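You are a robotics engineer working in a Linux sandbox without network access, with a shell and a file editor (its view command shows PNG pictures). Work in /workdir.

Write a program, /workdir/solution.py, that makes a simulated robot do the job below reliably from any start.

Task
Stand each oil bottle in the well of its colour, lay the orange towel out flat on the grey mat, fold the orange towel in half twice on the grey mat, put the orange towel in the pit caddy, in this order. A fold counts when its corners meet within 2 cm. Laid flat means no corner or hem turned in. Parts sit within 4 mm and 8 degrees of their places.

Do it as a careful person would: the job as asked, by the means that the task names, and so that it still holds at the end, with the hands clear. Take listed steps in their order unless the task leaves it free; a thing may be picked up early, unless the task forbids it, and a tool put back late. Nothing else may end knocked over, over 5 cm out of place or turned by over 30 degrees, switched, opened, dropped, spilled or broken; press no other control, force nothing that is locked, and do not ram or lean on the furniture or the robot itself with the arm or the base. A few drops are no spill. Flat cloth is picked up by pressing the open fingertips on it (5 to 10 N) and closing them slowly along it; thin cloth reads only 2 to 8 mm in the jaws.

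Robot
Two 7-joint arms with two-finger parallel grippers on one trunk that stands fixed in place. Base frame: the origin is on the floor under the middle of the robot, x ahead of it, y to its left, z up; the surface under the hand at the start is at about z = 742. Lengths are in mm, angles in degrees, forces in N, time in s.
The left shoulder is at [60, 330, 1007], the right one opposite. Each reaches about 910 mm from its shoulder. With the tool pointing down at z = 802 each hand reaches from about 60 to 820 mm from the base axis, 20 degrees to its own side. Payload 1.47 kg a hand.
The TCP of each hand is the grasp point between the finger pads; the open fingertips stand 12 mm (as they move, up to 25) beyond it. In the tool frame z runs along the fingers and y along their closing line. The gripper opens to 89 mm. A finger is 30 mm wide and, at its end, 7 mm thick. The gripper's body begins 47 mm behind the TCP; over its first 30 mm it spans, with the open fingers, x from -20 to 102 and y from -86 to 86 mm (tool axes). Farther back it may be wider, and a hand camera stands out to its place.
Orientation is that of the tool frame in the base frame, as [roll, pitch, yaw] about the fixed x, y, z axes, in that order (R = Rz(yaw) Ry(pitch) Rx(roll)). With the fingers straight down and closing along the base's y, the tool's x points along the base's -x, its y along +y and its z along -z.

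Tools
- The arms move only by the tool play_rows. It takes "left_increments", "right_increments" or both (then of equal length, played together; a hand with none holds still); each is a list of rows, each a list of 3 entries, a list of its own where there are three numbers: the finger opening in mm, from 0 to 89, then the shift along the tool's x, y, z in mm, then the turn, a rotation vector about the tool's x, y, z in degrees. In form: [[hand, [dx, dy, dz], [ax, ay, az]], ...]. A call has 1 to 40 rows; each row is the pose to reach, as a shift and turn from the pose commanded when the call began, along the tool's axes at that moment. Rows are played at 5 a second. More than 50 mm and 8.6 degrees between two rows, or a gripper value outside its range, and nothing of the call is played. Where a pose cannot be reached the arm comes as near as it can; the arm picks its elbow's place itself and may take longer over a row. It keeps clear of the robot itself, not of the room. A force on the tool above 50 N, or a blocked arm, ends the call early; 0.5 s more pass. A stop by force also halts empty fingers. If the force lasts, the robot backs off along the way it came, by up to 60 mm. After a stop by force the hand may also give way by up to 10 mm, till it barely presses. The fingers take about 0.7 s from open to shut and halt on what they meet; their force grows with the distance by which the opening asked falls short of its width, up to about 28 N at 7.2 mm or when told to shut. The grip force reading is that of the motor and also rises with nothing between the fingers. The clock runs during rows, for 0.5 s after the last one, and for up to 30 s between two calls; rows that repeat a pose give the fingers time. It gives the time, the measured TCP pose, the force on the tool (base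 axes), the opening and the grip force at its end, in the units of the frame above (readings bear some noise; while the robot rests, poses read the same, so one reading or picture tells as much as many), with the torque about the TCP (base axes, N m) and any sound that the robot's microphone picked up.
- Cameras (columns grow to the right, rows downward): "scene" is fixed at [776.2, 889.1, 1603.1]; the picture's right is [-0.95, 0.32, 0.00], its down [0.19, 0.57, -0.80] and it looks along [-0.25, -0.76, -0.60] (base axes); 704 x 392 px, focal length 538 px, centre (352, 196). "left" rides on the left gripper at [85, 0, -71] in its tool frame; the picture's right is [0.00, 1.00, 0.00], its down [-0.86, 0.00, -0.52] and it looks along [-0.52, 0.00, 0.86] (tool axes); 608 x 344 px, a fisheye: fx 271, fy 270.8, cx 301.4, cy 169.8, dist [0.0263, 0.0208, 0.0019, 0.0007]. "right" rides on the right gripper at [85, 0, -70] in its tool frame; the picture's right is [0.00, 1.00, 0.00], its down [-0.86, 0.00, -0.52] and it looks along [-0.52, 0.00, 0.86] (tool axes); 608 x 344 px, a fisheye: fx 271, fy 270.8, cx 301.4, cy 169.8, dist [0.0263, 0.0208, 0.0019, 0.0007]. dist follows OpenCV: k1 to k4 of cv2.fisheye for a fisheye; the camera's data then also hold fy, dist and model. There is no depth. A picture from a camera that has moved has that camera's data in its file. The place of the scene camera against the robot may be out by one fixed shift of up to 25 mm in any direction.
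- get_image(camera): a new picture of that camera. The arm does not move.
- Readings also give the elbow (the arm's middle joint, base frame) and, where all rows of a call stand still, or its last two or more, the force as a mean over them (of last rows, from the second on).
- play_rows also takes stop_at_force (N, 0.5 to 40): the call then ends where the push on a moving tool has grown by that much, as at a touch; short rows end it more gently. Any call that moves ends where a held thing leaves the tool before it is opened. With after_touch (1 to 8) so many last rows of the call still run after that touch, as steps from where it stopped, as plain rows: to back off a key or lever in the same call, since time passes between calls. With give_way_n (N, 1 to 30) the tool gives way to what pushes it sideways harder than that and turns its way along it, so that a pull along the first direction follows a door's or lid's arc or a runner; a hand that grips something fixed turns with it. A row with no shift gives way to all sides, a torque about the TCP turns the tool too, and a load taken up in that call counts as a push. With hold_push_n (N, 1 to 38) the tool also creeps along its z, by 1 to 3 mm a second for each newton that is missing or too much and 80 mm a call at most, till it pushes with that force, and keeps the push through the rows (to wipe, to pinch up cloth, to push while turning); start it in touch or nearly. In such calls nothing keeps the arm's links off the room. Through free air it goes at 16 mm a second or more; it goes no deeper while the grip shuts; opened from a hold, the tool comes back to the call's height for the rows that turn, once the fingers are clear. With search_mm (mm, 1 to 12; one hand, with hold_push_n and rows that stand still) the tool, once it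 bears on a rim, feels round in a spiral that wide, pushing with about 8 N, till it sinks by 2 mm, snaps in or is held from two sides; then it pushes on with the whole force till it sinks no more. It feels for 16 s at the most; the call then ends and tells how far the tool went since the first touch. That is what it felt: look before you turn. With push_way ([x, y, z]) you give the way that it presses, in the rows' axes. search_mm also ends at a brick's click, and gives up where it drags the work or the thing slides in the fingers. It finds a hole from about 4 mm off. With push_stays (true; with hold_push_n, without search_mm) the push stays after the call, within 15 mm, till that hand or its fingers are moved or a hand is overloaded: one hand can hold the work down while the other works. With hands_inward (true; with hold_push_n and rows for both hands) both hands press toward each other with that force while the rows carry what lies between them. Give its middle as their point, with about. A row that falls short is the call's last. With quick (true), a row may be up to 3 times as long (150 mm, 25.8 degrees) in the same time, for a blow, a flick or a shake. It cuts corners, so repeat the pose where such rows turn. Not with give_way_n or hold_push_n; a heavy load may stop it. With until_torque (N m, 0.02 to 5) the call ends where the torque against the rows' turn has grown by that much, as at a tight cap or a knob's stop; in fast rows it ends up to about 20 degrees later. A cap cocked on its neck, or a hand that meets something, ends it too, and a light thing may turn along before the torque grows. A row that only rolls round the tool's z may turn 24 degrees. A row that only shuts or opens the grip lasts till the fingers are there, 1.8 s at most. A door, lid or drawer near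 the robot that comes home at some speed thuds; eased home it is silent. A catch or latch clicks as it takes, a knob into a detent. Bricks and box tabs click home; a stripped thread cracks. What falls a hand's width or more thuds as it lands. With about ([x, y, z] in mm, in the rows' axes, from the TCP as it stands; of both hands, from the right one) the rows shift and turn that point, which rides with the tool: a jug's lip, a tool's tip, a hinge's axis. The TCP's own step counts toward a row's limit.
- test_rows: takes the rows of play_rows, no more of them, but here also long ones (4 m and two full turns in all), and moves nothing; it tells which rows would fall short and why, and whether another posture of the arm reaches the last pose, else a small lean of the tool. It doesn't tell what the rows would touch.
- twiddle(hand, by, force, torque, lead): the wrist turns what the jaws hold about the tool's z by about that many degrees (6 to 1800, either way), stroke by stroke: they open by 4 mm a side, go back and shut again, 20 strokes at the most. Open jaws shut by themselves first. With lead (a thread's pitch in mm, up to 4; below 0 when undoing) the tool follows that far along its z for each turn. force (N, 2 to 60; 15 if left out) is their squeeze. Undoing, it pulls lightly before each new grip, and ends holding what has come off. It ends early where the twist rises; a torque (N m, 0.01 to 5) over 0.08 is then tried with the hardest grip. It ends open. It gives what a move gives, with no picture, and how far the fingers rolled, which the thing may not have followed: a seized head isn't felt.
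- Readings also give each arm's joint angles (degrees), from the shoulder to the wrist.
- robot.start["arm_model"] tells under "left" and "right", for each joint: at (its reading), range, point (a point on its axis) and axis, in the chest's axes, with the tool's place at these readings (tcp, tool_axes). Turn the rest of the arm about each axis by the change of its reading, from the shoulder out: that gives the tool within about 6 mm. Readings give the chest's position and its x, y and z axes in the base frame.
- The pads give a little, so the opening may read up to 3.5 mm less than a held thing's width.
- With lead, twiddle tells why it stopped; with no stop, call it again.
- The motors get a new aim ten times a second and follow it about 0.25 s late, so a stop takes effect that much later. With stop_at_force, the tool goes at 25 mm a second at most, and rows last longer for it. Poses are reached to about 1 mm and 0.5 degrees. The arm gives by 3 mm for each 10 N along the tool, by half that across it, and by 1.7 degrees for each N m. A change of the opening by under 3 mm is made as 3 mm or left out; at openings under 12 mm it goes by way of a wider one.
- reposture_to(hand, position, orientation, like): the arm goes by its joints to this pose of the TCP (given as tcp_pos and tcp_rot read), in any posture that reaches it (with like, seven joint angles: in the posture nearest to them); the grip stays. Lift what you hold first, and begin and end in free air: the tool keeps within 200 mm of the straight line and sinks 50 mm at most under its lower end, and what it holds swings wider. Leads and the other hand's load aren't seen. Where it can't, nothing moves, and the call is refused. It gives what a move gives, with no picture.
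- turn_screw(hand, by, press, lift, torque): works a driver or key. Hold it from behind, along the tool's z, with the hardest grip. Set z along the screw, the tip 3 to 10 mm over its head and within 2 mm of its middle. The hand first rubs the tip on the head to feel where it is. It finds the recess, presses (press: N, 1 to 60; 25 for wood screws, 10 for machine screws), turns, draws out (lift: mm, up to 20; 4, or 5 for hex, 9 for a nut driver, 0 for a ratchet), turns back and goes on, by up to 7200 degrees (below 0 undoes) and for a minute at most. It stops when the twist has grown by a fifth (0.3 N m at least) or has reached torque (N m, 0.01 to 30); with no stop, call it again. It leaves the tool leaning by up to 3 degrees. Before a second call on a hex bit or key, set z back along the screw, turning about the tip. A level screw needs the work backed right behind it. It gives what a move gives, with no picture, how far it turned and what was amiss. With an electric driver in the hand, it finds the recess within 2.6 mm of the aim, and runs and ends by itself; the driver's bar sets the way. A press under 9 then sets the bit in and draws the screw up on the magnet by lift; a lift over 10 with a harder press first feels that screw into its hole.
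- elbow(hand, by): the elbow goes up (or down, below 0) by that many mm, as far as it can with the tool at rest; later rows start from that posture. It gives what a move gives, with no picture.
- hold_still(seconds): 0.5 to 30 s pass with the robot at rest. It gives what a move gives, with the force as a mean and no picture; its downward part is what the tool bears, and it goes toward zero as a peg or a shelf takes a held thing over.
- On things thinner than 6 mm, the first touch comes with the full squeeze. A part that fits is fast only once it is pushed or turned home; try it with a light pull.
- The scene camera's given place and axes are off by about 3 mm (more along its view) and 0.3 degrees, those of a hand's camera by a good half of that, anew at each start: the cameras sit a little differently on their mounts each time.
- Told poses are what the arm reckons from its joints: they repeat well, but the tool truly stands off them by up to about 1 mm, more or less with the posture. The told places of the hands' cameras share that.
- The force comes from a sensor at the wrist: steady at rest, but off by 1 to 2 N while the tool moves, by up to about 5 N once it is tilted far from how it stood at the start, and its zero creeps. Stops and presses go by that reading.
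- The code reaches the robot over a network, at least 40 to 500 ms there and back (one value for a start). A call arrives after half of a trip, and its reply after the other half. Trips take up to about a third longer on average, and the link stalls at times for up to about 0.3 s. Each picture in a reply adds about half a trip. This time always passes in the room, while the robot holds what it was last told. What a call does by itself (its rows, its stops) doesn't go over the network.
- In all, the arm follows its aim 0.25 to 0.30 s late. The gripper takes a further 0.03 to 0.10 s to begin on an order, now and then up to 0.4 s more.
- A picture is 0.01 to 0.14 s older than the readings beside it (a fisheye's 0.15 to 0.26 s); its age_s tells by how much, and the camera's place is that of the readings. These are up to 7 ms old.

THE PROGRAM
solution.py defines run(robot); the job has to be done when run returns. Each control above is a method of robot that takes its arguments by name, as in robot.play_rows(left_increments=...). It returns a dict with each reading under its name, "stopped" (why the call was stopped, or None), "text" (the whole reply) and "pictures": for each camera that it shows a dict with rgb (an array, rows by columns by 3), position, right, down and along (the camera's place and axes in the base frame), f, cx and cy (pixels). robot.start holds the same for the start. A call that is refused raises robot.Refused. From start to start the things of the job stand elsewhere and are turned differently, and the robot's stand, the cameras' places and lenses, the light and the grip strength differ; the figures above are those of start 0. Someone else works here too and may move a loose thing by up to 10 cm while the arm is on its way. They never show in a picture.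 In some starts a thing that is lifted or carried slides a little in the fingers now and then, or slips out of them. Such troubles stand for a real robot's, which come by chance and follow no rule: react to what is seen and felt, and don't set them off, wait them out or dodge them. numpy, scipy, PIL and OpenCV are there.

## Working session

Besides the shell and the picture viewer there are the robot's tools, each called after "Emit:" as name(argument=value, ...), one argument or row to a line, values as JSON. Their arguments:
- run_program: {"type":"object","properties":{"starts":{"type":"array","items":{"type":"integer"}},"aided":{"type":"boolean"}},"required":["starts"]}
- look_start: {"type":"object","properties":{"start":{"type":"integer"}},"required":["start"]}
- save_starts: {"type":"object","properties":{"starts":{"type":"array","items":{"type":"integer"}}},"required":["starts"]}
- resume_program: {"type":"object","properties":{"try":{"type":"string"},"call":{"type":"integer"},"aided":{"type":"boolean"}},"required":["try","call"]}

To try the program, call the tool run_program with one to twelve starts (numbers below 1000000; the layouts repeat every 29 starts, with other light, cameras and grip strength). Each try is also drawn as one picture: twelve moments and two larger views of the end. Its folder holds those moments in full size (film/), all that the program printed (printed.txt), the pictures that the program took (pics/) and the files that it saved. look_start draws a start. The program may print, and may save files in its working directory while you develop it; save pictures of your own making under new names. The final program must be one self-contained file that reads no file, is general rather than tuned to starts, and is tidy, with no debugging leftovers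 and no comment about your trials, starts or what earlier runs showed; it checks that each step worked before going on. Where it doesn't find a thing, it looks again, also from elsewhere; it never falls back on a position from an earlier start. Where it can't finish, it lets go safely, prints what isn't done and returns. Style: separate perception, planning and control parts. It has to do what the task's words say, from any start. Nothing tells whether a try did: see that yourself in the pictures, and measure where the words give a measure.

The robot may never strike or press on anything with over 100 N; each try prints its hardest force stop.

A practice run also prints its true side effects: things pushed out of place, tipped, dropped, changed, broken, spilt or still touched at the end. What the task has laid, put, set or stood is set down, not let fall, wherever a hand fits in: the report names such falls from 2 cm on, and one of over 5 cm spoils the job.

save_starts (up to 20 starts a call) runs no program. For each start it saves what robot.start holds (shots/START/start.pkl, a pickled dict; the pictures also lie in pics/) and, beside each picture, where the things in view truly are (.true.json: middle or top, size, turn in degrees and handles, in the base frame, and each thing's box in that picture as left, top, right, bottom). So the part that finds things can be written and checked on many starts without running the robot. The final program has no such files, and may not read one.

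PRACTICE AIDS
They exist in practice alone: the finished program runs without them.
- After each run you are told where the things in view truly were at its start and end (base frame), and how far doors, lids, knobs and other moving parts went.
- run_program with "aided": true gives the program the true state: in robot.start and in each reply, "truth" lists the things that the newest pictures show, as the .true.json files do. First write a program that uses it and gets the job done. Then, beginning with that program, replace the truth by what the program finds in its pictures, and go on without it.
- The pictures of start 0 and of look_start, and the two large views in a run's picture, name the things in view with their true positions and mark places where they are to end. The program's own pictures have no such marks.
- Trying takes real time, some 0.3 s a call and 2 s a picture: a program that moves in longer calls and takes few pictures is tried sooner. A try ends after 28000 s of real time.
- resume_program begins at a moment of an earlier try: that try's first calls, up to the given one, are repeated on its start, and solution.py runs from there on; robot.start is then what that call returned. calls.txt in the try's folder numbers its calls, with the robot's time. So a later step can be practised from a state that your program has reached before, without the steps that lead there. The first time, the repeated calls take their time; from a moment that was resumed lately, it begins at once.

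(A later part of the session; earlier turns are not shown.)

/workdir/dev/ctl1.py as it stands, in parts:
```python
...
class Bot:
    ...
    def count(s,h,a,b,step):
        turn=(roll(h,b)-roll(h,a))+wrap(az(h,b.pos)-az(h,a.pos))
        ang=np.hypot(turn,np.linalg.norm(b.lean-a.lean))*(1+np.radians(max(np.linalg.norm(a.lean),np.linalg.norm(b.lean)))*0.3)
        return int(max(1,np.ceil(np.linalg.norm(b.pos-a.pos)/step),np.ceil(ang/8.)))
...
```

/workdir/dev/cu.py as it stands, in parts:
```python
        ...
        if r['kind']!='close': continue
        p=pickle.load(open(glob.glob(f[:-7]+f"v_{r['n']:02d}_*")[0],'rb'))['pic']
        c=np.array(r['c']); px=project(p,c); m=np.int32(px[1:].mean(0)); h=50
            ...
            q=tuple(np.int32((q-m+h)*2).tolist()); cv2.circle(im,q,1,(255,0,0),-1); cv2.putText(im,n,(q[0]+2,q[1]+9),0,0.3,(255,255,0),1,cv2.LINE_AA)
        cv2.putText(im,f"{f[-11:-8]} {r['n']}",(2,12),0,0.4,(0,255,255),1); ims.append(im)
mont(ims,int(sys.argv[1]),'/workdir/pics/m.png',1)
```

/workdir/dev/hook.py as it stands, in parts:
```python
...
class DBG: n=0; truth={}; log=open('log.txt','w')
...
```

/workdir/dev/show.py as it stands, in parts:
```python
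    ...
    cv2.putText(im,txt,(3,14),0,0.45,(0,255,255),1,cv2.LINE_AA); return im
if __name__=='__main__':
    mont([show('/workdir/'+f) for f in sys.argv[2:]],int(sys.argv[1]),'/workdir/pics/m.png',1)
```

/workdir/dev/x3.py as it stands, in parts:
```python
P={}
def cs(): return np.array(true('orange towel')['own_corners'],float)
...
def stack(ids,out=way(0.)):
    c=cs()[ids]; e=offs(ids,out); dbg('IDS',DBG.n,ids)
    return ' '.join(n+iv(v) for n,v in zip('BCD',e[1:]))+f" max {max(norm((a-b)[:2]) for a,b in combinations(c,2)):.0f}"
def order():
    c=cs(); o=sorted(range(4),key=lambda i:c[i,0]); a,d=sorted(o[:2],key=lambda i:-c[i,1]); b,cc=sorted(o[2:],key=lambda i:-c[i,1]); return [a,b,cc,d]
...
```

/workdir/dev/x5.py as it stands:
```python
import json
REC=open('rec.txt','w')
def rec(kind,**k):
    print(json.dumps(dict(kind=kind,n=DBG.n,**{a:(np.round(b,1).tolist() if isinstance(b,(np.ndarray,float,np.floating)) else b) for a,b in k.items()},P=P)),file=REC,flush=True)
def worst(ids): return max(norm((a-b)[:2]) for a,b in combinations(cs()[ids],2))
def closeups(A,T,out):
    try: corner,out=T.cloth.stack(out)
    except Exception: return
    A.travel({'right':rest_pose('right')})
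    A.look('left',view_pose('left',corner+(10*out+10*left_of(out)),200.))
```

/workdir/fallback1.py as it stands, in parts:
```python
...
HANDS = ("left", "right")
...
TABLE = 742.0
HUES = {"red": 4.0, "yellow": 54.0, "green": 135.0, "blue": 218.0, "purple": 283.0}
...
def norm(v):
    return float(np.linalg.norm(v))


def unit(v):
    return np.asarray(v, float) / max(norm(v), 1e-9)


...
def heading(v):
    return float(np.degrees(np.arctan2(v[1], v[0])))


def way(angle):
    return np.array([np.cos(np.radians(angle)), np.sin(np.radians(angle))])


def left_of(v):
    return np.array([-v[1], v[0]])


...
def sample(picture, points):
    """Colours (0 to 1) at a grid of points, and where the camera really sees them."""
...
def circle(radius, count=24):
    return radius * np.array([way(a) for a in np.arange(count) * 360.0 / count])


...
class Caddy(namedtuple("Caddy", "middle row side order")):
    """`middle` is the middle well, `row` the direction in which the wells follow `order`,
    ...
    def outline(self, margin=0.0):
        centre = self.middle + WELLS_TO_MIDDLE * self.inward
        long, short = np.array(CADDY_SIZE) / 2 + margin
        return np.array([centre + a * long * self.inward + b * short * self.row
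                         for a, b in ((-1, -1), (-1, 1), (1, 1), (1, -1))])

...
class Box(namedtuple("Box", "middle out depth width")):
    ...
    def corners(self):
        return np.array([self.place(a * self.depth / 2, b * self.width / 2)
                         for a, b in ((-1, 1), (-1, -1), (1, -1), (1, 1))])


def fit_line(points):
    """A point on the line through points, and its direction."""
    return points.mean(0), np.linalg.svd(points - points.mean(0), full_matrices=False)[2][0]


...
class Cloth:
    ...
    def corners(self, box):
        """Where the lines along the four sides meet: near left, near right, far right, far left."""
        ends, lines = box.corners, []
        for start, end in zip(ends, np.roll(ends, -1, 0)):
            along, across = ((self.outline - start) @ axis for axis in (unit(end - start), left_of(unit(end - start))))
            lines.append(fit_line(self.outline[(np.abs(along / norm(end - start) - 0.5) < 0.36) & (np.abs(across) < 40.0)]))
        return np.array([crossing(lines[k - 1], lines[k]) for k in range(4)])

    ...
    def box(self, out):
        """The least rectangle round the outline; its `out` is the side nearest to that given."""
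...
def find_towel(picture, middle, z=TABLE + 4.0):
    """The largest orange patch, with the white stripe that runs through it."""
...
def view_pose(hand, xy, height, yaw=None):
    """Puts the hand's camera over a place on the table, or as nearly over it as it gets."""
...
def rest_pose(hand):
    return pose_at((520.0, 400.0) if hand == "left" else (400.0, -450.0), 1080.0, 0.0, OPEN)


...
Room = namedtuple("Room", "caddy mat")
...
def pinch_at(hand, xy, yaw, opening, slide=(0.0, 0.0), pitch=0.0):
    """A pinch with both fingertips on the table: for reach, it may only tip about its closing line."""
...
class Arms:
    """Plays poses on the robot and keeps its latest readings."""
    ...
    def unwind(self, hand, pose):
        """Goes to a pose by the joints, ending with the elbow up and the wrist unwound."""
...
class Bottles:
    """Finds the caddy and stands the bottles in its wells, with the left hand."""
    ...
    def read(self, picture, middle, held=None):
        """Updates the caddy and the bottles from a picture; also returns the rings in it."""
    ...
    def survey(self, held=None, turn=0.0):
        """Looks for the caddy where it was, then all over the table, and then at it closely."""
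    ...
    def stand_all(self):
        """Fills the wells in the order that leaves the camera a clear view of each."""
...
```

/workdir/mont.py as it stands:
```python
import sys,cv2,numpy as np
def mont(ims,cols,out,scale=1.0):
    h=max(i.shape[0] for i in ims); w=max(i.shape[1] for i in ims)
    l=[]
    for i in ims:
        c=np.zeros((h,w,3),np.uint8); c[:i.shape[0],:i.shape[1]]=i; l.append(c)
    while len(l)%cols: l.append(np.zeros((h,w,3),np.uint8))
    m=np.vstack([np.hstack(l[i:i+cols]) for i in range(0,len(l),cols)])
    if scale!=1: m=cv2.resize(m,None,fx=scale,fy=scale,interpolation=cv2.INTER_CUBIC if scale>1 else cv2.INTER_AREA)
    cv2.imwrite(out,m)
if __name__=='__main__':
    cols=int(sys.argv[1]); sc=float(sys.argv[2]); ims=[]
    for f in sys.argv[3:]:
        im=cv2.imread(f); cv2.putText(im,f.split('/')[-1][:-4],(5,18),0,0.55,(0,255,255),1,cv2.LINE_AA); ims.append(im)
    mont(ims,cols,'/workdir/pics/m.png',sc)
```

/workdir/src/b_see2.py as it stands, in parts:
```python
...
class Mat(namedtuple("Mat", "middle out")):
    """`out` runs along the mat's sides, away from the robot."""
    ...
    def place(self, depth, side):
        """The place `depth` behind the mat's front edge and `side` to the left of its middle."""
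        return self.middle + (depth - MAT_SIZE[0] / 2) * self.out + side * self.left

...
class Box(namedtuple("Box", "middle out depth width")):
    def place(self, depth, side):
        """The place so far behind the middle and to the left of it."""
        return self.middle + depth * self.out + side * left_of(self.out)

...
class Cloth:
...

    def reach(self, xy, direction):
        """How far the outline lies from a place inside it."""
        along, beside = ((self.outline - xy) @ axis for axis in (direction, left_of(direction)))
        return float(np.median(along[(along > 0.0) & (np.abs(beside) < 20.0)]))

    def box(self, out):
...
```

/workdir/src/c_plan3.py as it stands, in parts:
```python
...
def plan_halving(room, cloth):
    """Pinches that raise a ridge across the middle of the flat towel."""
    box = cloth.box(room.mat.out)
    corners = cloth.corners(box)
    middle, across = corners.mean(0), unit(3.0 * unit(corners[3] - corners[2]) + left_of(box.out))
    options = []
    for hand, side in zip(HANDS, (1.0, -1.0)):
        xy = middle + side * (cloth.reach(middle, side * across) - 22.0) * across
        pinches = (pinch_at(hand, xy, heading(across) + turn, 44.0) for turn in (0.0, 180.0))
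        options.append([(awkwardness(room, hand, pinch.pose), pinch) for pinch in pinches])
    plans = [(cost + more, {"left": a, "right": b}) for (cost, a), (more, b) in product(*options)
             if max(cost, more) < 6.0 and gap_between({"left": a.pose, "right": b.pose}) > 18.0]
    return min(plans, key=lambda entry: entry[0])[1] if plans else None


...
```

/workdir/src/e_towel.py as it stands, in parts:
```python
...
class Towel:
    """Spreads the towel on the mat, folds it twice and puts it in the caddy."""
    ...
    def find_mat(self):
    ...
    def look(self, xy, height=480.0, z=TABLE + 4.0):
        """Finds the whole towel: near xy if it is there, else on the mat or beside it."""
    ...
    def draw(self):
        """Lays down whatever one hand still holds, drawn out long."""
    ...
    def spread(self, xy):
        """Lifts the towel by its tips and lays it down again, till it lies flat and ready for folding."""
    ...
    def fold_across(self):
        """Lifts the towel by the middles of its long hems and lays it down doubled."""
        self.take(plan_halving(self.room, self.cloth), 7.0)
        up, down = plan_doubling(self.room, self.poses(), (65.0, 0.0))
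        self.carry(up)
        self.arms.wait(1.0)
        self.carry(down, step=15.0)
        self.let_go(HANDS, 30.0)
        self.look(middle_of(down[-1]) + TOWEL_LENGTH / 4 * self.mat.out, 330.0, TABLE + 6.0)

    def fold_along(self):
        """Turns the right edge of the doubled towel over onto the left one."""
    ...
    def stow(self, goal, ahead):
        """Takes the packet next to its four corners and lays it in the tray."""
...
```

```bash
cd /workdir
cat > dev/an8.py <<'E'
import sys,glob,json,pickle,re; sys.path.insert(0,'/workdir/dev')
from show import *
D=[]
for run in sys.argv[1:]:
  for f in sorted(glob.glob(f'/workdir/runs/{run}*/rec.txt')):
    R=[json.loads(l) for l in open(f)]
    for i,r in enumerate(R):
        if r['kind']!='one' or R[i-1]['kind']!='flat': continue
        fl=R[i-1]; c0=np.array(fl['c'])[:,:2]; c1=np.array(r['c'])[:,:2]
        p=pickle.load(open(glob.glob(f[:-7]+f"v_{fl['n']:02d}_*")[0],'rb'))['pic']
        cl=find_towel(p,c0.mean(0)); box=cl.box(way(0.)); q=cl.corners(box)
        across=heading(unit(3*unit(q[3]-q[2])+left_of(box.out)))-90
        o=heading(c1[0]-c1[3])-90; M=np.array([way(o),way(o+90)]).T
        ba,cd=(c1[1]-c1[0])@M,(c1[2]-c1[3])@M
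        def loc(side):
            m=q.mean(0); rel=(cl.outline-m)@np.array([box.out,left_of(box.out)]).T
            k=(np.abs(rel[:,0])<50)&(rel[:,1]*side>0); d=fit_line(cl.outline[k])[1]; return heading(d*np.sign(d@box.out))
        d=dict(BAx=ba[0],CDx=cd[0],dl=(ba[1]+cd[1])/2,sl=heading(c0[1]-c0[0])-across,sr=heading(c0[2]-c0[3])-across,far=heading(c0[1]-c0[2])-90-across,near=heading(c0[0]-c0[3])-90-across,ll=loc(1)-across,lr=loc(-1)-across,lean=r['P'].get('lean1',0),phi=r['P'].get('phi',0))
        print(f[18:-8].ljust(12),' '.join(f'{k} {v:5.1f}' for k,v in d.items()))
        if min(ba[0],cd[0])>-8: D.append(d)
G={k:np.array([d[k] for d in D],float) for k in D[0]}
def reg(y,xs):
    Y=eval(y,{},G); X=np.column_stack([eval(x,{},G) for x in xs]+[np.ones(len(Y))]); c=np.linalg.lstsq(X,Y,rcond=None)[0]; e=Y-X@c
    s=np.sqrt(e@e/(len(Y)-X.shape[1])); se=s*np.sqrt(np.diag(np.linalg.pinv(X.T@X)))
    print(y,'=',' '.join(f'{a:+.2f}({b:.2f})*{x}' for a,b,x in zip(c,se,xs+['1'])),f' sd {s:.1f} (raw {Y.std():.1f}) n {len(Y)}')
reg('dl',['sl+sr']); reg('dl',['ll+lr']); reg('dl',['sl','sr','far','near']); reg('dl',['ll','lr','far','near','lean']); reg('dl',['ll+lr','CDx-BAx'])
E
python dev/an8.py 080 082
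```

```text
start130576  BAx   3.9 CDx   8.9 dl   8.1 sl   0.5 sr  -1.7 far  -0.6 near  -0.6 ll   1.1 lr  -1.1 lean  72.0 phi   0.0
start130576  BAx   6.0 CDx  10.0 dl  -1.8 sl   0.1 sr  -2.0 far   0.1 near   0.1 ll  -0.6 lr  -3.0 lean  72.0 phi   0.0
start245288  BAx   8.9 CDx  10.9 dl   3.8 sl   1.1 sr  -0.5 far  -0.0 near  -0.2 ll   1.9 lr  -0.2 lean  72.0 phi   0.0
start245288  BAx   8.0 CDx  10.0 dl  -0.9 sl   0.1 sr  -1.0 far   0.4 near  -0.5 ll   0.9 lr  -1.2 lean  72.0 phi   0.0
start430037  BAx   6.9 CDx   7.9 dl   5.6 sl   1.9 sr  -0.5 far  -0.3 near  -0.2 ll   0.6 lr  -0.4 lean  72.0 phi   0.0
start430037  BAx   5.9 CDx  11.9 dl   7.2 sl   1.1 sr  -0.6 far   0.4 near   0.1 ll   1.1 lr  -1.6 lean  72.0 phi   0.0
start451673  BAx   4.6 CDx   9.6 dl  13.7 sl   1.1 sr   0.7 far  -0.6 near   0.3 ll   0.2 lr  -0.1 lean  72.0 phi   0.0
start451673  BAx   1.7 CDx  11.7 dl   9.2 sl   0.9 sr  -1.0 far  -0.5 near  -0.1 ll   1.5 lr   0.4 lean  72.0 phi   0.0
start473702  BAx  14.0 CDx  10.0 dl   1.9 sl   1.0 sr  -0.3 far   0.0 near  -0.4 ll   2.0 lr  -0.6 lean  72.0 phi   0.0
start473702  BAx  10.0 CDx  14.0 dl   4.0 sl   1.1 sr  -1.2 far   0.2 near   0.9 ll   0.7 lr  -1.9 lean  72.0 phi   0.0
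start543800  BAx   8.8 CDx  13.9 dl   3.9 sl   1.3 sr  -0.8 far   0.0 near   0.3 ll   0.4 lr  -0.1 lean  72.0 phi   0.0
start543800  BAx   7.6 CDx  23.7 dl   4.4 sl   0.9 sr  -1.4 far  -0.1 near  -0.3 ll   1.0 lr  -2.0 lean  72.0 phi   0.0
start62857   BAx   4.0 CDx   6.9 dl   3.1 sl   1.8 sr  -0.5 far  -0.2 near   1.0 ll   1.1 lr  -1.3 lean  72.0 phi   0.0
start62857   BAx   7.0 CDx   8.0 dl  -2.4 sl   0.3 sr  -1.2 far   0.2 near  -0.0 ll   1.3 lr  -1.6 lean  72.0 phi   0.0
start726039  BAx   2.8 CDx   8.8 dl   9.1 sl   0.9 sr  -0.5 far  -0.9 near  -1.4 ll   2.1 lr   0.1 lean  72.0 phi   0.0
start726039  BAx   3.7 CDx  11.8 dl   7.7 sl   1.0 sr  -0.2 far  -0.1 near  -0.6 ll   1.7 lr  -0.1 lean  72.0 phi   0.0
start728692  BAx   8.0 CDx  13.0 dl   0.8 sl   0.8 sr  -1.0 far   0.3 near   0.3 ll   1.1 lr  -2.3 lean  72.0 phi   0.0
start728692  BAx  -3.4 CDx  11.4 dl   9.2 sl   1.6 sr  -0.1 far   0.2 near   0.7 ll   2.0 lr  -0.1 lean  72.0 phi   0.0
start765275  BAx   4.0 CDx  13.0 dl   1.3 sl   0.6 sr  -0.7 far   0.0 near   0.5 ll   0.8 lr  -1.6 lean  72.0 phi   0.0
start765275  BAx   3.9 CDx  10.9 dl   3.2 sl   0.7 sr  -1.0 far   0.0 near   1.6 ll   0.8 lr  -2.6 lean  72.0 phi   0.0
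start808192  BAx   2.5 CDx  13.5 dl  10.4 sl   0.8 sr  -1.2 far  -0.4 near  -0.9 ll   2.0 lr   0.1 lean  72.0 phi   0.0
start808192  BAx   7.9 CDx  14.9 dl   2.9 sl   1.4 sr  -0.9 far  -0.1 near  -0.8 ll   1.2 lr  -2.2 lean  72.0 phi   0.0
start163568  BAx   0.8 CDx  16.9 dl  10.6 sl  -0.5 sr  -3.3 far   0.3 near  -3.1 ll  -1.2 lr  -2.3 lean  65.0 phi   0.0
start163568  BAx -22.2 CDx   9.8 dl  17.1 sl   0.5 sr  -0.8 far  -0.2 near  -4.1 ll   1.1 lr  -0.6 lean   0.0 phi   0.0
start346004  BAx -14.3 CDx   9.7 dl  15.5 sl   0.9 sr  -0.0 far  -0.2 near   0.3 ll   0.7 lr   0.5 lean  65.0 phi   0.0
start346004  BAx -25.2 CDx  14.9 dl  11.1 sl  -0.7 sr  -1.9 far  -0.3 near   0.7 ll   0.3 lr  -4.4 lean   0.0 phi   0.0
start56639   BAx   2.8 CDx   9.8 dl   6.7 sl   0.2 sr  -0.2 far  -0.6 near   0.1 ll   1.7 lr  -0.5 lean  65.0 phi   0.0
start56639   BAx -22.9 CDx   8.0 dl  14.0 sl   0.1 sr  -1.1 far   0.3 near  -0.4 ll   1.5 lr  -1.3 lean   0.0 phi   0.0
start639317  BAx -27.2 CDx   5.8 dl  20.4 sl   0.6 sr  -1.7 far  -0.2 near   0.1 ll  -0.1 lr  -2.2 lean   0.0 phi   0.0
start639317  BAx -28.2 CDx -21.3 dl   8.9 sl   1.3 sr  -0.1 far  -0.1 near  -0.4 ll   1.9 lr  -0.0 lean  65.0 phi   0.0
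start702274  BAx   6.0 CDx   8.0 dl   0.1 sl   0.5 sr  -1.6 far   0.4 near   0.1 ll   0.4 lr  -2.5 lean   0.0 phi   0.0
start702274  BAx   2.8 CDx  -5.2 dl   4.4 sl   1.5 sr  -0.4 far  -1.1 near  -1.1 ll   3.7 lr  -0.1 lean  65.0 phi   0.0
start771643  BAx  -3.9 CDx  -6.9 dl  -7.6 sl   0.6 sr  -1.5 far  -0.3 near  -0.1 ll  -0.2 lr  -3.4 lean   0.0 phi   0.0
start771643  BAx -10.9 CDx  -7.0 dl  -1.7 sl   1.8 sr   0.3 far  -0.3 near   0.2 ll   2.5 lr   0.6 lean  65.0 phi   0.0
start796840  BAx -23.1 CDx  10.8 dl  19.2 sl   1.6 sr  -0.5 far  -0.6 near  -0.8 ll   1.9 lr  -0.9 lean   0.0 phi   0.0
start796840  BAx   4.0 CDx   8.0 dl   2.5 sl   0.7 sr  -1.2 far  -0.3 near  -0.5 ll   0.9 lr  -1.2 lean  65.0 phi   0.0
start809710  BAx -21.4 CDx  11.6 dl  10.3 sl  -0.9 sr  -2.7 far   0.4 near  -0.1 ll  -0.4 lr  -3.6 lean   0.0 phi   0.0
start809710  BAx -26.3 CDx  -1.2 dl  11.7 sl   0.4 sr  -0.6 far   0.5 near  -0.2 ll   0.1 lr  -1.2 lean  65.0 phi   0.0
start814277  BAx  11.2 CDx  19.3 dl   5.9 sl  -0.5 sr  -2.2 far   0.5 near   0.6 ll  -0.5 lr  -1.8 lean   0.0 phi   0.0
start814277  BAx   4.2 CDx  15.3 dl  15.5 sl   1.9 sr  -0.7 far  -0.5 near  -0.7 ll   3.4 lr   0.8 lean  65.0 phi   0.0
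start823078  BAx -13.2 CDx  10.8 dl  15.0 sl   1.1 sr  -0.9 far   0.4 near  -0.2 ll   1.6 lr  -1.2 lean  65.0 phi   0.0
start823078  BAx   1.6 CDx   9.6 dl  11.7 sl   1.0 sr  -0.4 far   0.2 near  -0.3 ll   1.1 lr  -1.2 lean   0.0 phi   0.0
start83553   BAx -21.0 CDx  12.0 dl  19.8 sl   1.6 sr  -0.7 far   0.1 near   0.3 ll   1.3 lr   0.2 lean   0.0 phi   0.0
start83553   BAx -11.3 CDx  12.7 dl  19.5 sl   0.9 sr  -0.6 far   0.8 near   0.4 ll   1.7 lr  -0.9 lean  65.0 phi   0.0
dl = +1.13(0.73)*sl+sr +5.09(0.88)*1  sd 4.9 (raw 4.9) n 31
dl = +1.38(0.40)*ll+lr +5.03(0.77)*1  sd 4.3 (raw 4.9) n 31
dl = +0.94(1.99)*sl +1.88(1.76)*sr -0.98(2.68)*far -2.27(1.23)*near +5.48(3.09)*1  sd 4.7 (raw 4.9) n 31
dl = -1.18(0.96)*ll +3.89(0.93)*lr +0.28(2.24)*far -0.99(0.87)*near -0.02(0.03)*lean +11.67(2.87)*1  sd 3.8 (raw 4.9) n 31
dl = +1.45(0.30)*ll+lr +0.54(0.11)*CDx-BAx +2.04(0.84)*1  sd 3.2 (raw 4.9) n 31
```

```bash
cd /workdir
cat > dev/cu2.py <<'E'
import sys,glob,json,pickle; sys.path.insert(0,'/workdir/dev')
from show import *
def load(runs):
  for run in runs:
    for f in sorted(glob.glob(f'/workdir/runs/{run}*/rec.txt')):
      R=[json.loads(l) for l in open(f)]
      for i,r in enumerate(R):
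        if r['kind']!='close': continue
        p=pickle.load(open(glob.glob(f[:-7]+f"v_{r['n']:02d}_*")[0],'rb'))['pic']
        prev=R[i-1]; out=way(prev['out']) if prev['kind']=='stow' else way(0.)
        yield f"{f[-11:-8]} {r['n']}",p,np.array(r['c']),out,prev
def patch(p,corner,out,z,step=0.5,lo=-70,hi=15):
    u=np.arange(hi,lo,-step); X,Y=np.meshgrid(u,u,indexing='ij')
    xy=corner+X[...,None]*out+Y[...,None]*left_of(out)
    return sample(p,np.dstack([xy,np.full_like(X,z)]))[0]
if __name__=='__main__':
  ims=[]
  for name,p,c,out,prev in load(sys.argv[2:]):
    if max(norm((a-b)[:2]) for a,b in combinations(c,2))>30: continue
    cl=find_towel(p,c[:,:2].mean(0),TABLE+14)
    corner,o=cl.stack(out)
    im=patch(p,corner,o,TABLE+20)[...,::-1]; im=np.uint8(np.clip(im*230/np.percentile(im,99),0,255)).copy()
    for n,q in zip('ABCD',c):
        v=(q[:2]-corner)@np.array([o,left_of(o)]).T; q=(int((15-v[1])*2),int((15-v[0])*2)); cv2.circle(im,q,1,(255,0,0),-1); cv2.putText(im,n,(q[0]+2,q[1]+9),0,0.3,(255,255,0),1,cv2.LINE_AA)
    cv2.putText(im,name,(80,12),0,0.4,(0,255,255),1); ims.append(im)
  print(len(ims)); mont(ims,int(sys.argv[1]),'/workdir/pics/m.png',1)
E
python dev/cu2.py 9 080 082
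```

```text
88
```

View /workdir/pics/m.png

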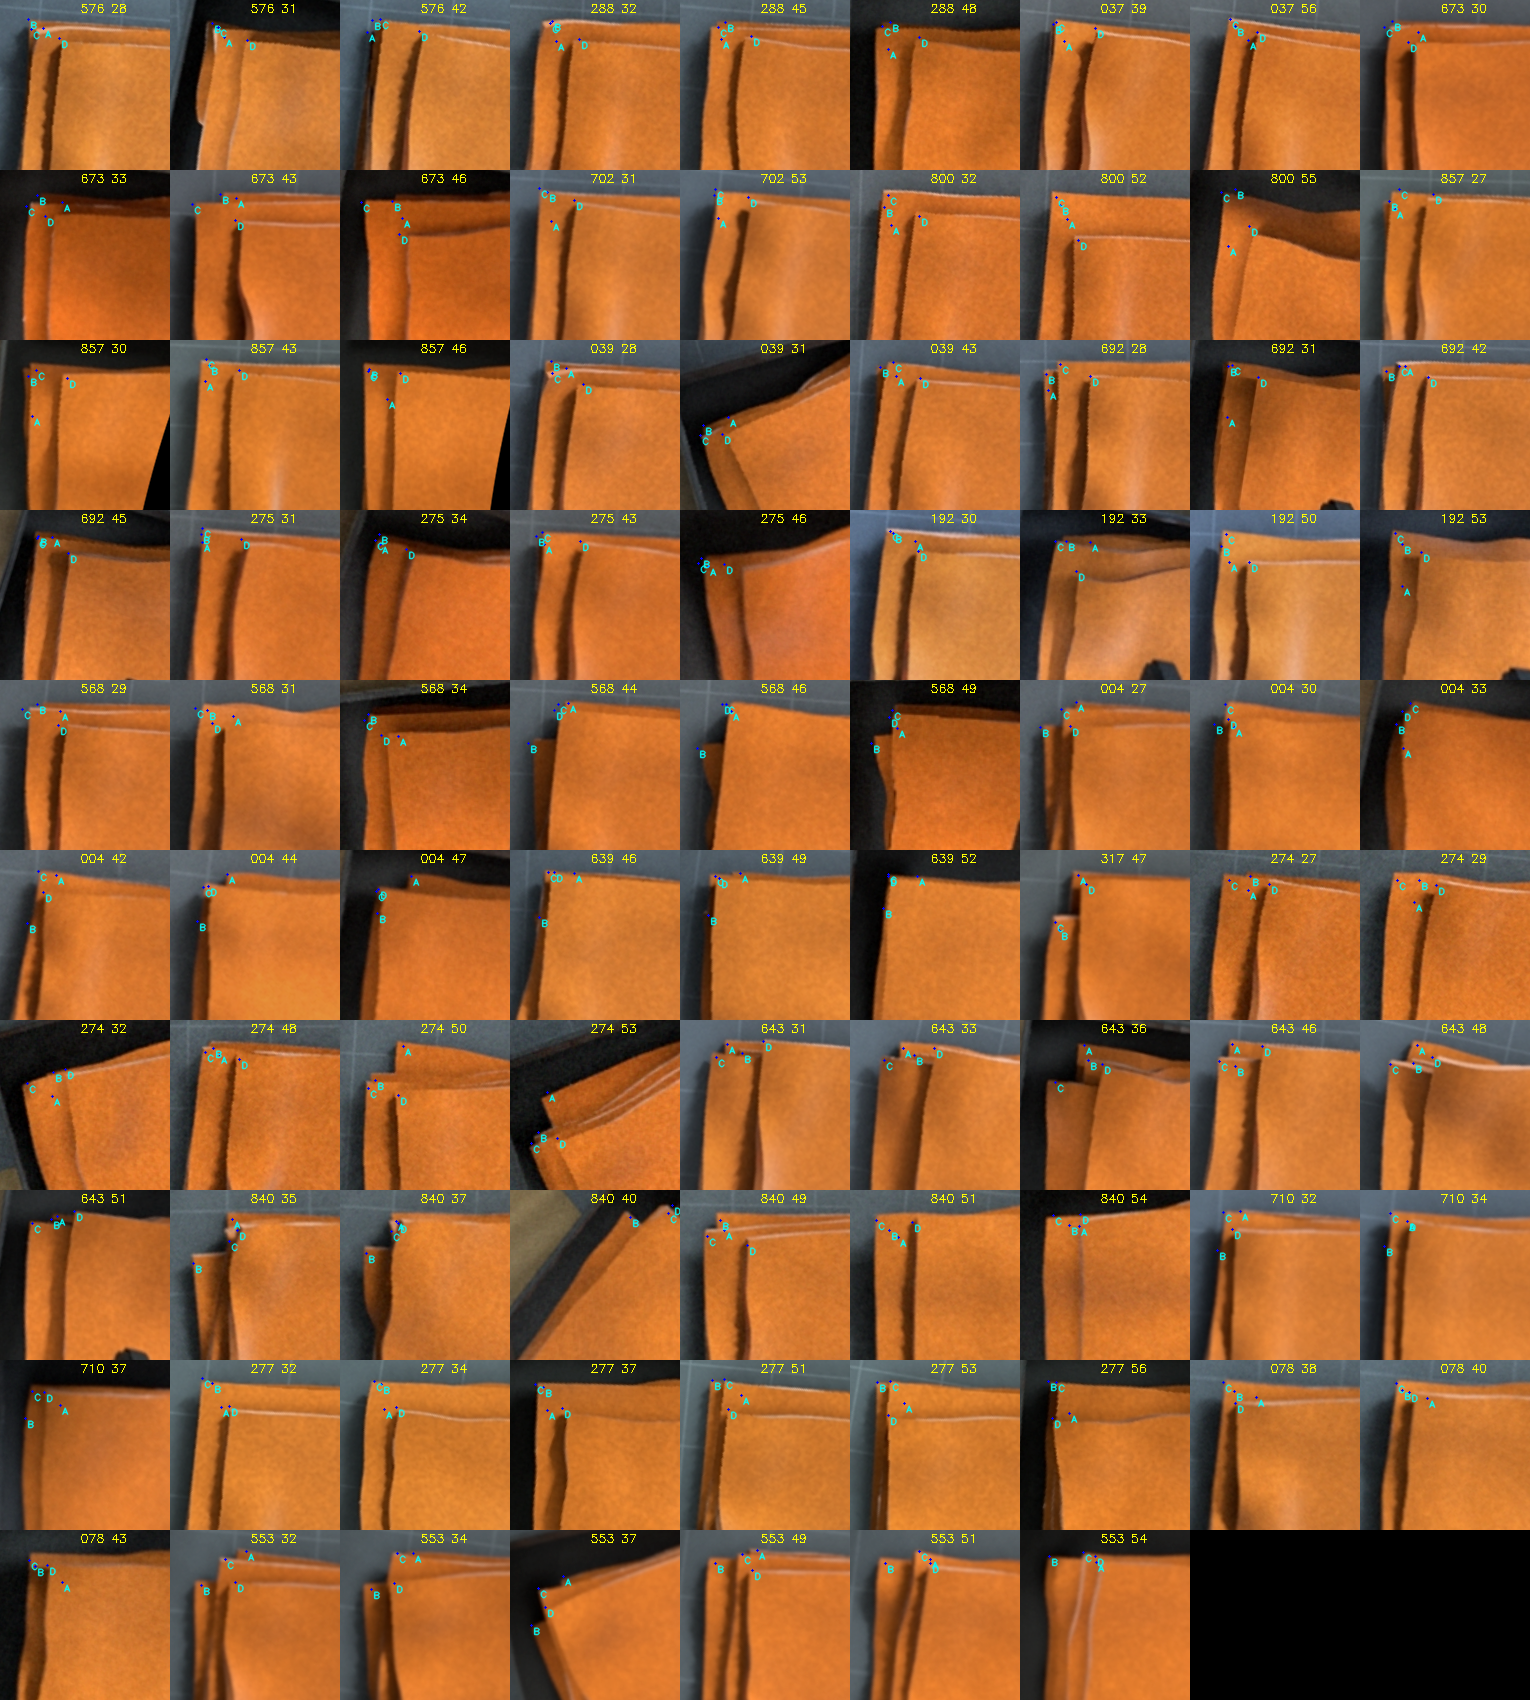

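```bash
cd /workdir
cat > dev/top.py <<'E'
import sys; sys.path.insert(0,'/workdir/dev')
from cu2 import *
def layer_edges(picture, corner, along, inward, z, SIG=0.9, TH=0.012, A0=14., A1=48.):
    """edges parallel to `along`: depths (inward from corner) and strength"""
    depths=np.arange(-10.,40.,0.5); runs=np.arange(A0,A1,1.0); best=np.zeros(len(depths)); slope=np.zeros(len(depths))
    for s in np.linspace(-0.25,0.25,11):
        xy=corner+runs[:,None,None]*along+(depths[None,:,None]+s*(runs[:,None,None]-runs.mean()))*inward
        rgb,_=sample(picture,np.dstack([xy,np.full(xy.shape[:2],z)]))
        shade=np.log(rgb[...,0]+2*rgb[...,1]+0.05)
        g=np.gradient(cv2.GaussianBlur(shade,(0,0),SIG/0.5,sigmaY=1.0),0.5,axis=1)
        sc=np.abs(g.mean(0)); k=sc>best; best[k]=sc[k]; slope[k]=s
    peaks=[i for i in range(1,len(depths)-1) if best[i]>TH and best[i]>=best[max(i-3,0):i+4].max()]
    return [(depths[i],slope[i],best[i]) for i in peaks],runs.mean()
if __name__=='__main__':
  E=[]
  for name,p,c,out,prev in load(sys.argv[1:]):
    w=max(norm((a-b)[:2]) for a,b in combinations(c,2))
    if w>30: continue
    cl=find_towel(p,c[:,:2].mean(0),TABLE+14); corner,o=cl.stack(out)
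    if o@out<0.98: print(name,'skew',round(heading(o)-heading(out)),cl.whole); continue
    M=np.array([o,left_of(o)]).T; v=(corner-c[:,:2])@M
    L,m=layer_edges(p,corner,-o,-left_of(o),TABLE+20); F,_=layer_edges(p,corner,-left_of(o),-o,TABLE+20,A0=24.,A1=62.)
    f=lambda L:' '.join(f'{d-s*(m-8):.0f}:{1000*b:.0f}' for d,s,b in L)
    print(name,prev['kind'][0]+str(prev.get('k','-')),'D',np.round(v[3]).astype(int),'| L',f(L).ljust(40),'| F',f(F))
E
python dev/top.py 080 082
```

```text
576 28 t- D [ 4 15] | L -2:93 1:517 9:242 15:382 31:12 24:12 29:12 | F -3:163 5:92
576 31 s2 D [ 5 24] | L -10:189 1:831 17:42 22:90                | F -6:74 1:92 0:287 5:308
576 42 t- D [ 1 25] | L -4:113 -1:101 4:494 19:243 24:356        | F -4:212 -1:66 12:21
288 32 t- D [ 5 20] | L -2:482 11:261 16:324 30:13 26:13         | F -9:67 -5:251 1:37 5:90
288 45 t- D [ 3 21] | L -0:477 12:253 16:320                     | F -7:57 -4:148 3:80
288 48 s2 D [ 4 20] | L -3:833 11:132 17:215                     | F -9:64 -2:367 5:164
037 39 t- D [-1 23] | L 0:490 17:268 20:347                      | F -3:164 2:60
037 56 t- D [ 1 19] | L -9:94 2:596 11:269 17:367                | F -4:244 1:83
673 30 t- D [6 9] | L -2:604 4:235 12:401                      | F -4:213 8:75
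673 33 s2 D [8 8] | L -2:406 8:55 12:106                       | F -6:60 -1:308 6:210
673 43 t- D [10 18] | L -1:622 17:238 21:328                     | F -4:163 0:93 7:35 10:96
673 46 s2 D [17 15] | L -3:537 13:50 18:74 29:19                 | F -3:340 15:79 19:166
702 31 t- D [ 0 17] | L -8:61 -1:503 12:281 16:341 23:13         | F -8:55 -4:198 1:67
702 53 t- D [-1 19] | L 1:491 17:271 19:343 36:16 36:15 34:16    | F -11:46 -4:146
800 32 t- D [ 8 20] | L -5:102 0:501 14:210 17:280               | F -4:267 3:38 6:100
800 52 t- D [20 14] | L -8:66 -0:459 9:149 12:211 21:17 28:15 36:18 | F -3:221 15:41 17:113
800 55 s2 D [13 15] | L 1:544 14:39 18:79 20:19 17:21 22:14 34:15 31:17 | F 2:57 1:210 18:231
857 27 t- D [-3 22] | L -7:81 -1:398 14:202 17:280               | F -10:55 -2:156
857 30 s2 D [ 4 19] | L -4:398 12:141 15:220                     | F -11:124 -1:375
857 43 t- D [ 0 20] | L -6:75 -0:425 12:226 15:298               | F -11:38 -4:207 1:70
857 46 s2 D [ 2 15] | L -3:595 9:144 12:226                      | F -11:143 -1:388
039 28 t- D [ 7 22] | L -4:68 1:494 12:158 18:367                | F -4:133 -1:122 0:53 8:107
039 31 skew -26 False
039 43 t- D [ 4 20] | L -3:90 1:504 14:196 17:307                | F -2:196 4:86
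692 28 t- D [ 3 20] | L -8:127 -5:234 4:327 15:256 18:413 40:17  | F -4:181 2:67
692 31 s2 D [ 4 19] | L 0:569 12:50 17:175 36:22                 | F -7:34 0:38 -1:332 30:12
692 42 t- D [ 4 19] | L 2:398 14:292 17:348                      | F -5:213 2:70
692 45 s2 D [ 7 19] | L -10:126 -1:616 11:149 20:256 37:13       | F -6:40 -0:365 7:146 22:14
275 31 t- D [ 0 21] | L 0:428 15:182 22:263                      | F -5:194 -1:70
275 34 s2 D [ 5 18] | L -0:420 16:90 20:197                      | F -4:105 -4:89 1:466 6:254
275 43 t- D [ 1 20] | L 1:392 16:209 19:285                      | F -3:164 -5:87 1:82
275 46 skew -18 False
192 30 t- D [ 6 19] | L -9:77 0:548 12:264 17:377                | F -5:230 6:93
192 33 s2 D [16 13] | L 0:482 14:160 22:14 28:14 38:14 34:13     | F -5:125 -4:489 19:66 24:159
192 50 t- D [11 15] | L -0:489 8:258 12:340 20:15 21:13 35:16    | F -2:165 10:72
192 53 s2 D [ 6 16] | L 1:467 10:52 15:158 37:23                 | F 0:348 9:70
568 29 t- D [ 8 14] | L -1:570 13:256 18:376                     | F -4:126 -0:105 1:51 8:97
568 31 s0 D [7 6] | L -2:555 7:206 12:377                      | F -4:209 6:26
568 34 s2 D [13  6] | L -4:296 5:54 8:128                        | F -9:196 -4:403 2:397 12:263
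568 44 t- D [0 7] | L -9:81 -3:107 9:392                       | F -10:25 -8:55 -4:138 0:72
568 46 s0 D [-3  6] | L -11:87 -8:108 8:407 19:13                | F -7:52 -3:212
568 49 s2 D [4 5] | L -6:378 4:138                             | F -3:510 2:265 26:15
004 27 t- D [ 8 10] | L -8:132 -3:333 1:157 12:309               | F -4:150 10:39 9:71
004 30 s0 D [5 4] | L -6:65 -2:59 3:372                        | F -12:20 -2:156 6:52
004 33 s2 D [1 6] | L -11:125 0:483 5:251 18:13                | F -4:281
004 42 t- D [6 7] | L -2:111 2:377 5:154 8:252 10:21 28:20     | F -3:148 7:46
004 44 s0 D [3 4] | L -2:72 6:185 3:310 24:16                  | F -4:118 7:49 5:80
004 47 s2 D [5 4] | L 2:489 26:12                              | F -2:118 -5:408 6:141
639 46 t- D [-4  7] | L -6:110 0:241 4:310                       | F -4:130 -3:137
639 49 s0 D [-1  5] | L -9:83 2:437 12:13                        | F -0:101 -0:113
639 52 s2 D [-2  4] | L -6:147 2:864                             | F -1:386
317 47 t- D [ 2 18] | L 2:336 12:189 15:327                      | F -0:127
274 27 t- D [ 2 25] | L -2:106 -0:485 18:207 21:298              | F -10:58 -2:128 -1:160
274 29 s0 D [ 3 23] | L -5:77 -2:527 16:211 20:281 30:17 36:17   | F -3:192 1:80 16:14
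274 32 skew -15 False
274 48 t- D [ 5 20] | L -2:87 -1:484 15:174 18:287 27:14         | F -13:27 -4:137 -1:113 18:13
274 50 s0 D [23 14] | L -5:102 -1:399 9:143 12:262 40:13         | F -4:163 11:29 21:89
274 53 skew -28 False
643 31 t- D [-4 27] | L -6:97 -0:407 22:242 24:317               | F -7:223
643 33 s0 D [-1 27] | L -9:65 0:339 21:118 25:292 43:15          | F -5:221 10:49
643 36 s2 D [ 7 26] | L -2:616 5:13 23:47 26:185 31:13           | F -9:68 -4:564 6:85
643 46 t- D [-2 21] | L -1:448 15:216 19:314                     | F -12:33 -4:228
643 48 s0 D [ 4 21] | L -1:427 2:159 20:227 35:16                | F -10:21 -9:51 -3:170 3:134 5:132
643 51 s2 D [-4 22] | L -1:750 12:127 19:224                     | F -5:517
840 35 t- D [ 5 19] | L -8:113 -5:391 8:115 15:337 31:14         | F 0:113
840 37 s0 D [ 2 14] | L -5:78 -4:280 6:116 10:418 29:16          | F -5:152
840 40 skew 38 False
840 49 t- D [13 19] | L -6:115 -3:523 15:186 18:269              | F -4:154 2:59 7:92 9:13
840 51 s0 D [ 1 16] | L -3:586 14:221 19:338                     | F -2:204 12:13
840 54 s2 D [-3 15] | L -4:488 12:41 16:86                       | F -3:689 14:13 19:12
710 32 t- D [5 6] | L -6:138 0:464 4:197 8:303 13:13 29:18     | F -5:118 -4:57 4:81
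710 34 s0 D [1 9] | L -4:120 -1:533 4:235 8:307 28:15          | F -3:142 1:78
710 37 s2 D [1 7] | L -2:382 8:97                              | F -3:629
277 32 t- D [ 8 15] | L -4:85 -1:507 11:201 15:295               | F -3:159 6:34 9:94
277 34 s0 D [ 9 13] | L -2:527 8:215 13:281                      | F -3:201 8:32 11:60
277 37 s2 D [ 9 11] | L -2:863 8:162 11:310                      | F -2:431 10:26 13:63
277 51 t- D [10  9] | L -5:132 -1:258 6:88 9:307                 | F -9:55 -4:264 12:106
277 53 s0 D [13  4] | L -8:111 -2:129 4:397                      | F -3:170 11:36 15:91
277 56 s2 D [14  1] | L -2:573 1:345 16:12                       | F -3:433 12:24 18:77
078 38 t- D [7 8] | L -2:86 0:473 4:196 8:357                  | F -4:165 6:78
078 40 s0 D [ 1 10] | L -2:77 2:484 6:157 10:316                 | F -3:135 2:74 3:46 15:13
078 43 s2 D [3 9] | L -2:569 8:251                             | F -2:404
553 32 t- D [11 18] | L -8:144 -3:343 5:135 15:239               | F -14:21 -6:100 0:117 8:33 12:80
553 34 s0 D [12 12] | L -7:139 -4:243 4:84 2:87 9:357            | F -12:37 -4:91 -3:93 3:46 10:82
553 37 skew -20 False
553 49 t- D [ 5 21] | L -7:127 -3:402 9:172 13:177 15:195 18:296 | F -6:125 7:39 5:79
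553 51 s0 D [ 2 25] | L -8:128 -2:285 10:98 17:189 20:169 23:267 | F -3:174 4:43
553 54 s2 D [-2 23] | L -3:351 16:81 18:38 22:70                 | F -2:452
```

```bash
cd /workdir
python - <<'E'
def sub(f,a,b):
    s=open(f).read(); assert s.count(a)==1,(f,a,s.count(a)); open(f,'w').write(s.replace(a,b))
f='src/c_plan3.py'
sub(f,'''    options = []
    for hand, side in zip(HANDS, (1.0, -1.0)):
        xy = middle + side * (cloth.reach(middle, side * across) - 22.0) * across
        pinches = (pinch_at(hand, xy, heading(across) + turn, 44.0) for turn in (0.0, 180.0))''','''    yaw = heading(sum(cloth.side(middle, side * across)[1] * side for side in (1.0, -1.0))) + 90.0 + P['phi']
    options = []
    for hand, side in zip(HANDS, (1.0, -1.0)):
        xy = middle + side * (cloth.side(middle, side * across)[0] - 22.0) * across
        pinches = (pinch_at(hand, xy, yaw + turn, 44.0) for turn in (0.0, 180.0))''')
f='src/b_see2.py'
sub(f,'''    def reach(self, xy, direction):
        """How far the outline lies from a place inside it."""
        along, beside = ((self.outline - xy) @ axis for axis in (direction, left_of(direction)))
        return float(np.median(along[(along > 0.0) & (np.abs(beside) < 20.0)]))
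''','''    def side(self, xy, direction):
        """How far the outline lies from a place inside it, and the way that it runs there, clockwise."""
        ahead, beside = ((self.outline - xy) @ axis for axis in (direction, left_of(direction)))
        along = fit_line(self.outline[(ahead > 0.0) & (np.abs(beside) < 50.0)])[1]
        return np.median(ahead[(ahead > 0.0) & (np.abs(beside) < 20.0)]), along * np.sign(left_of(along) @ direction)
''')
sub('src/e_towel.py',"(65.0, 0.0))","P['leans'])")
E
cat > dev/e87.py <<'E'
P.update(phi=0.,leans=(65.,0.))
def tray_looks(A,B,T):
    cad=B.caddy
    T.cloth=find_towel(A.look('left',view_pose('left',cad.tray+15*cad.inward,280.)),cad.tray,TABLE+14)
    return T.cloth.box(cad.inward).out
def run(robot):
    rng=np.random.default_rng(int(abs(robot.start['left_tcp_pos'][0]*10+robot.start['right_tcp_pos'][1]*1000)))
    A=Arms(robot)
    A.unwind('right',rest_pose('right')); A.unwind('left',rest_pose('left'))
    B=Bottles(A); B.stand_all()
    T=Towel(A,B); T.find_mat(); xy=T.mat.place(100.,400.); first=rng.integers(2)
    for rep in range(4):
      P.update(dict(leans=(65.,0.),phi=-round(rng.uniform(2,8),1)) if (rep+first)%2 else dict(leans=(55.,40.),phi=-round(rng.uniform(4,10),1)))
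      n0=DBG.n; T.spread(xy); ids=order(); rec('flat',ids=ids,c=cs()[ids],pics=DBG.n-n0,t=A.reading['time'])
      try:
        T.fold_across(); rec('one',ids=ids,c=cs()[ids]); T.fold_along(); rec('two',ids=ids,c=cs()[ids]); print('F%.0f'%worst(ids),end=' ')
        closeups(A,T,T.mat.out); rec('close',ids=ids,c=cs()[ids])
        xy=T.cloth.middle
        if worst(ids)<21:
            before=cs()[ids]; out0=T.cloth.box(T.mat.out).out
            B.survey(); cad=B.caddy; goal=cad.inward
            T.stow(cad.tray+90.*cad.inward+72.*left_of(cad.inward),cad.inward); out=tray_looks(A,B,T); xy=cad.tray
            rec('stow',k=2,ids=ids,before=before,out0=np.array(heading(out0)),out=np.array(heading(out)),c=cs()[ids],tray=cad.tray,inw=np.array(heading(goal))); print('S%.0f'%worst(ids),end=' ')
            closeups(A,T,out); rec('close',ids=ids,c=cs()[ids])
        if A.reading['time']>880: break
      except Setback as e: print('setback',e,end=' '); rec('setback'); xy=T.draw()
E
sh build.sh dev/x3.py dev/x5.py dev/e87.py dev/hook.py
python - <<'E'
import sys,glob,pickle; sys.path.insert(0,'/workdir/dev')
from show import *
p=pickle.load(open(glob.glob('/workdir/runs/086_start543800/v_01_*')[0],'rb'))['pic']
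cl=find_towel(p,(600,-150)); inward=way(168.); room=Room(Caddy(np.array((678,102))-115*inward,-left_of(inward),1,tuple(HUES)),Mat(np.array((615.,-155.)),way(0.)))
print(plan_halving(room,cl))
import random; random.seed(5); print([random.randrange(200000,999999) for _ in range(12)])
E
```

```text
{'left': Pinch(pose=Pose(pos=array([576.28457387, -63.50170827, 767.        ]), yaw=270.10250625777365, lean=array([ 0., -0.]), grip=44.0), slide=array([0., 0.])), 'right': Pinch(pose=Pose(pos=array([ 575.24030683, -275.50391848,  767.        ]), yaw=270.10250625777365, lean=array([ 0., -0.]), grip=44.0), slide=array([0., 0.]))}
[853159, 467853, 977820, 575951, 923985, 975839, 883704, 755787, 230414, 688240, 461150, 880499]
```

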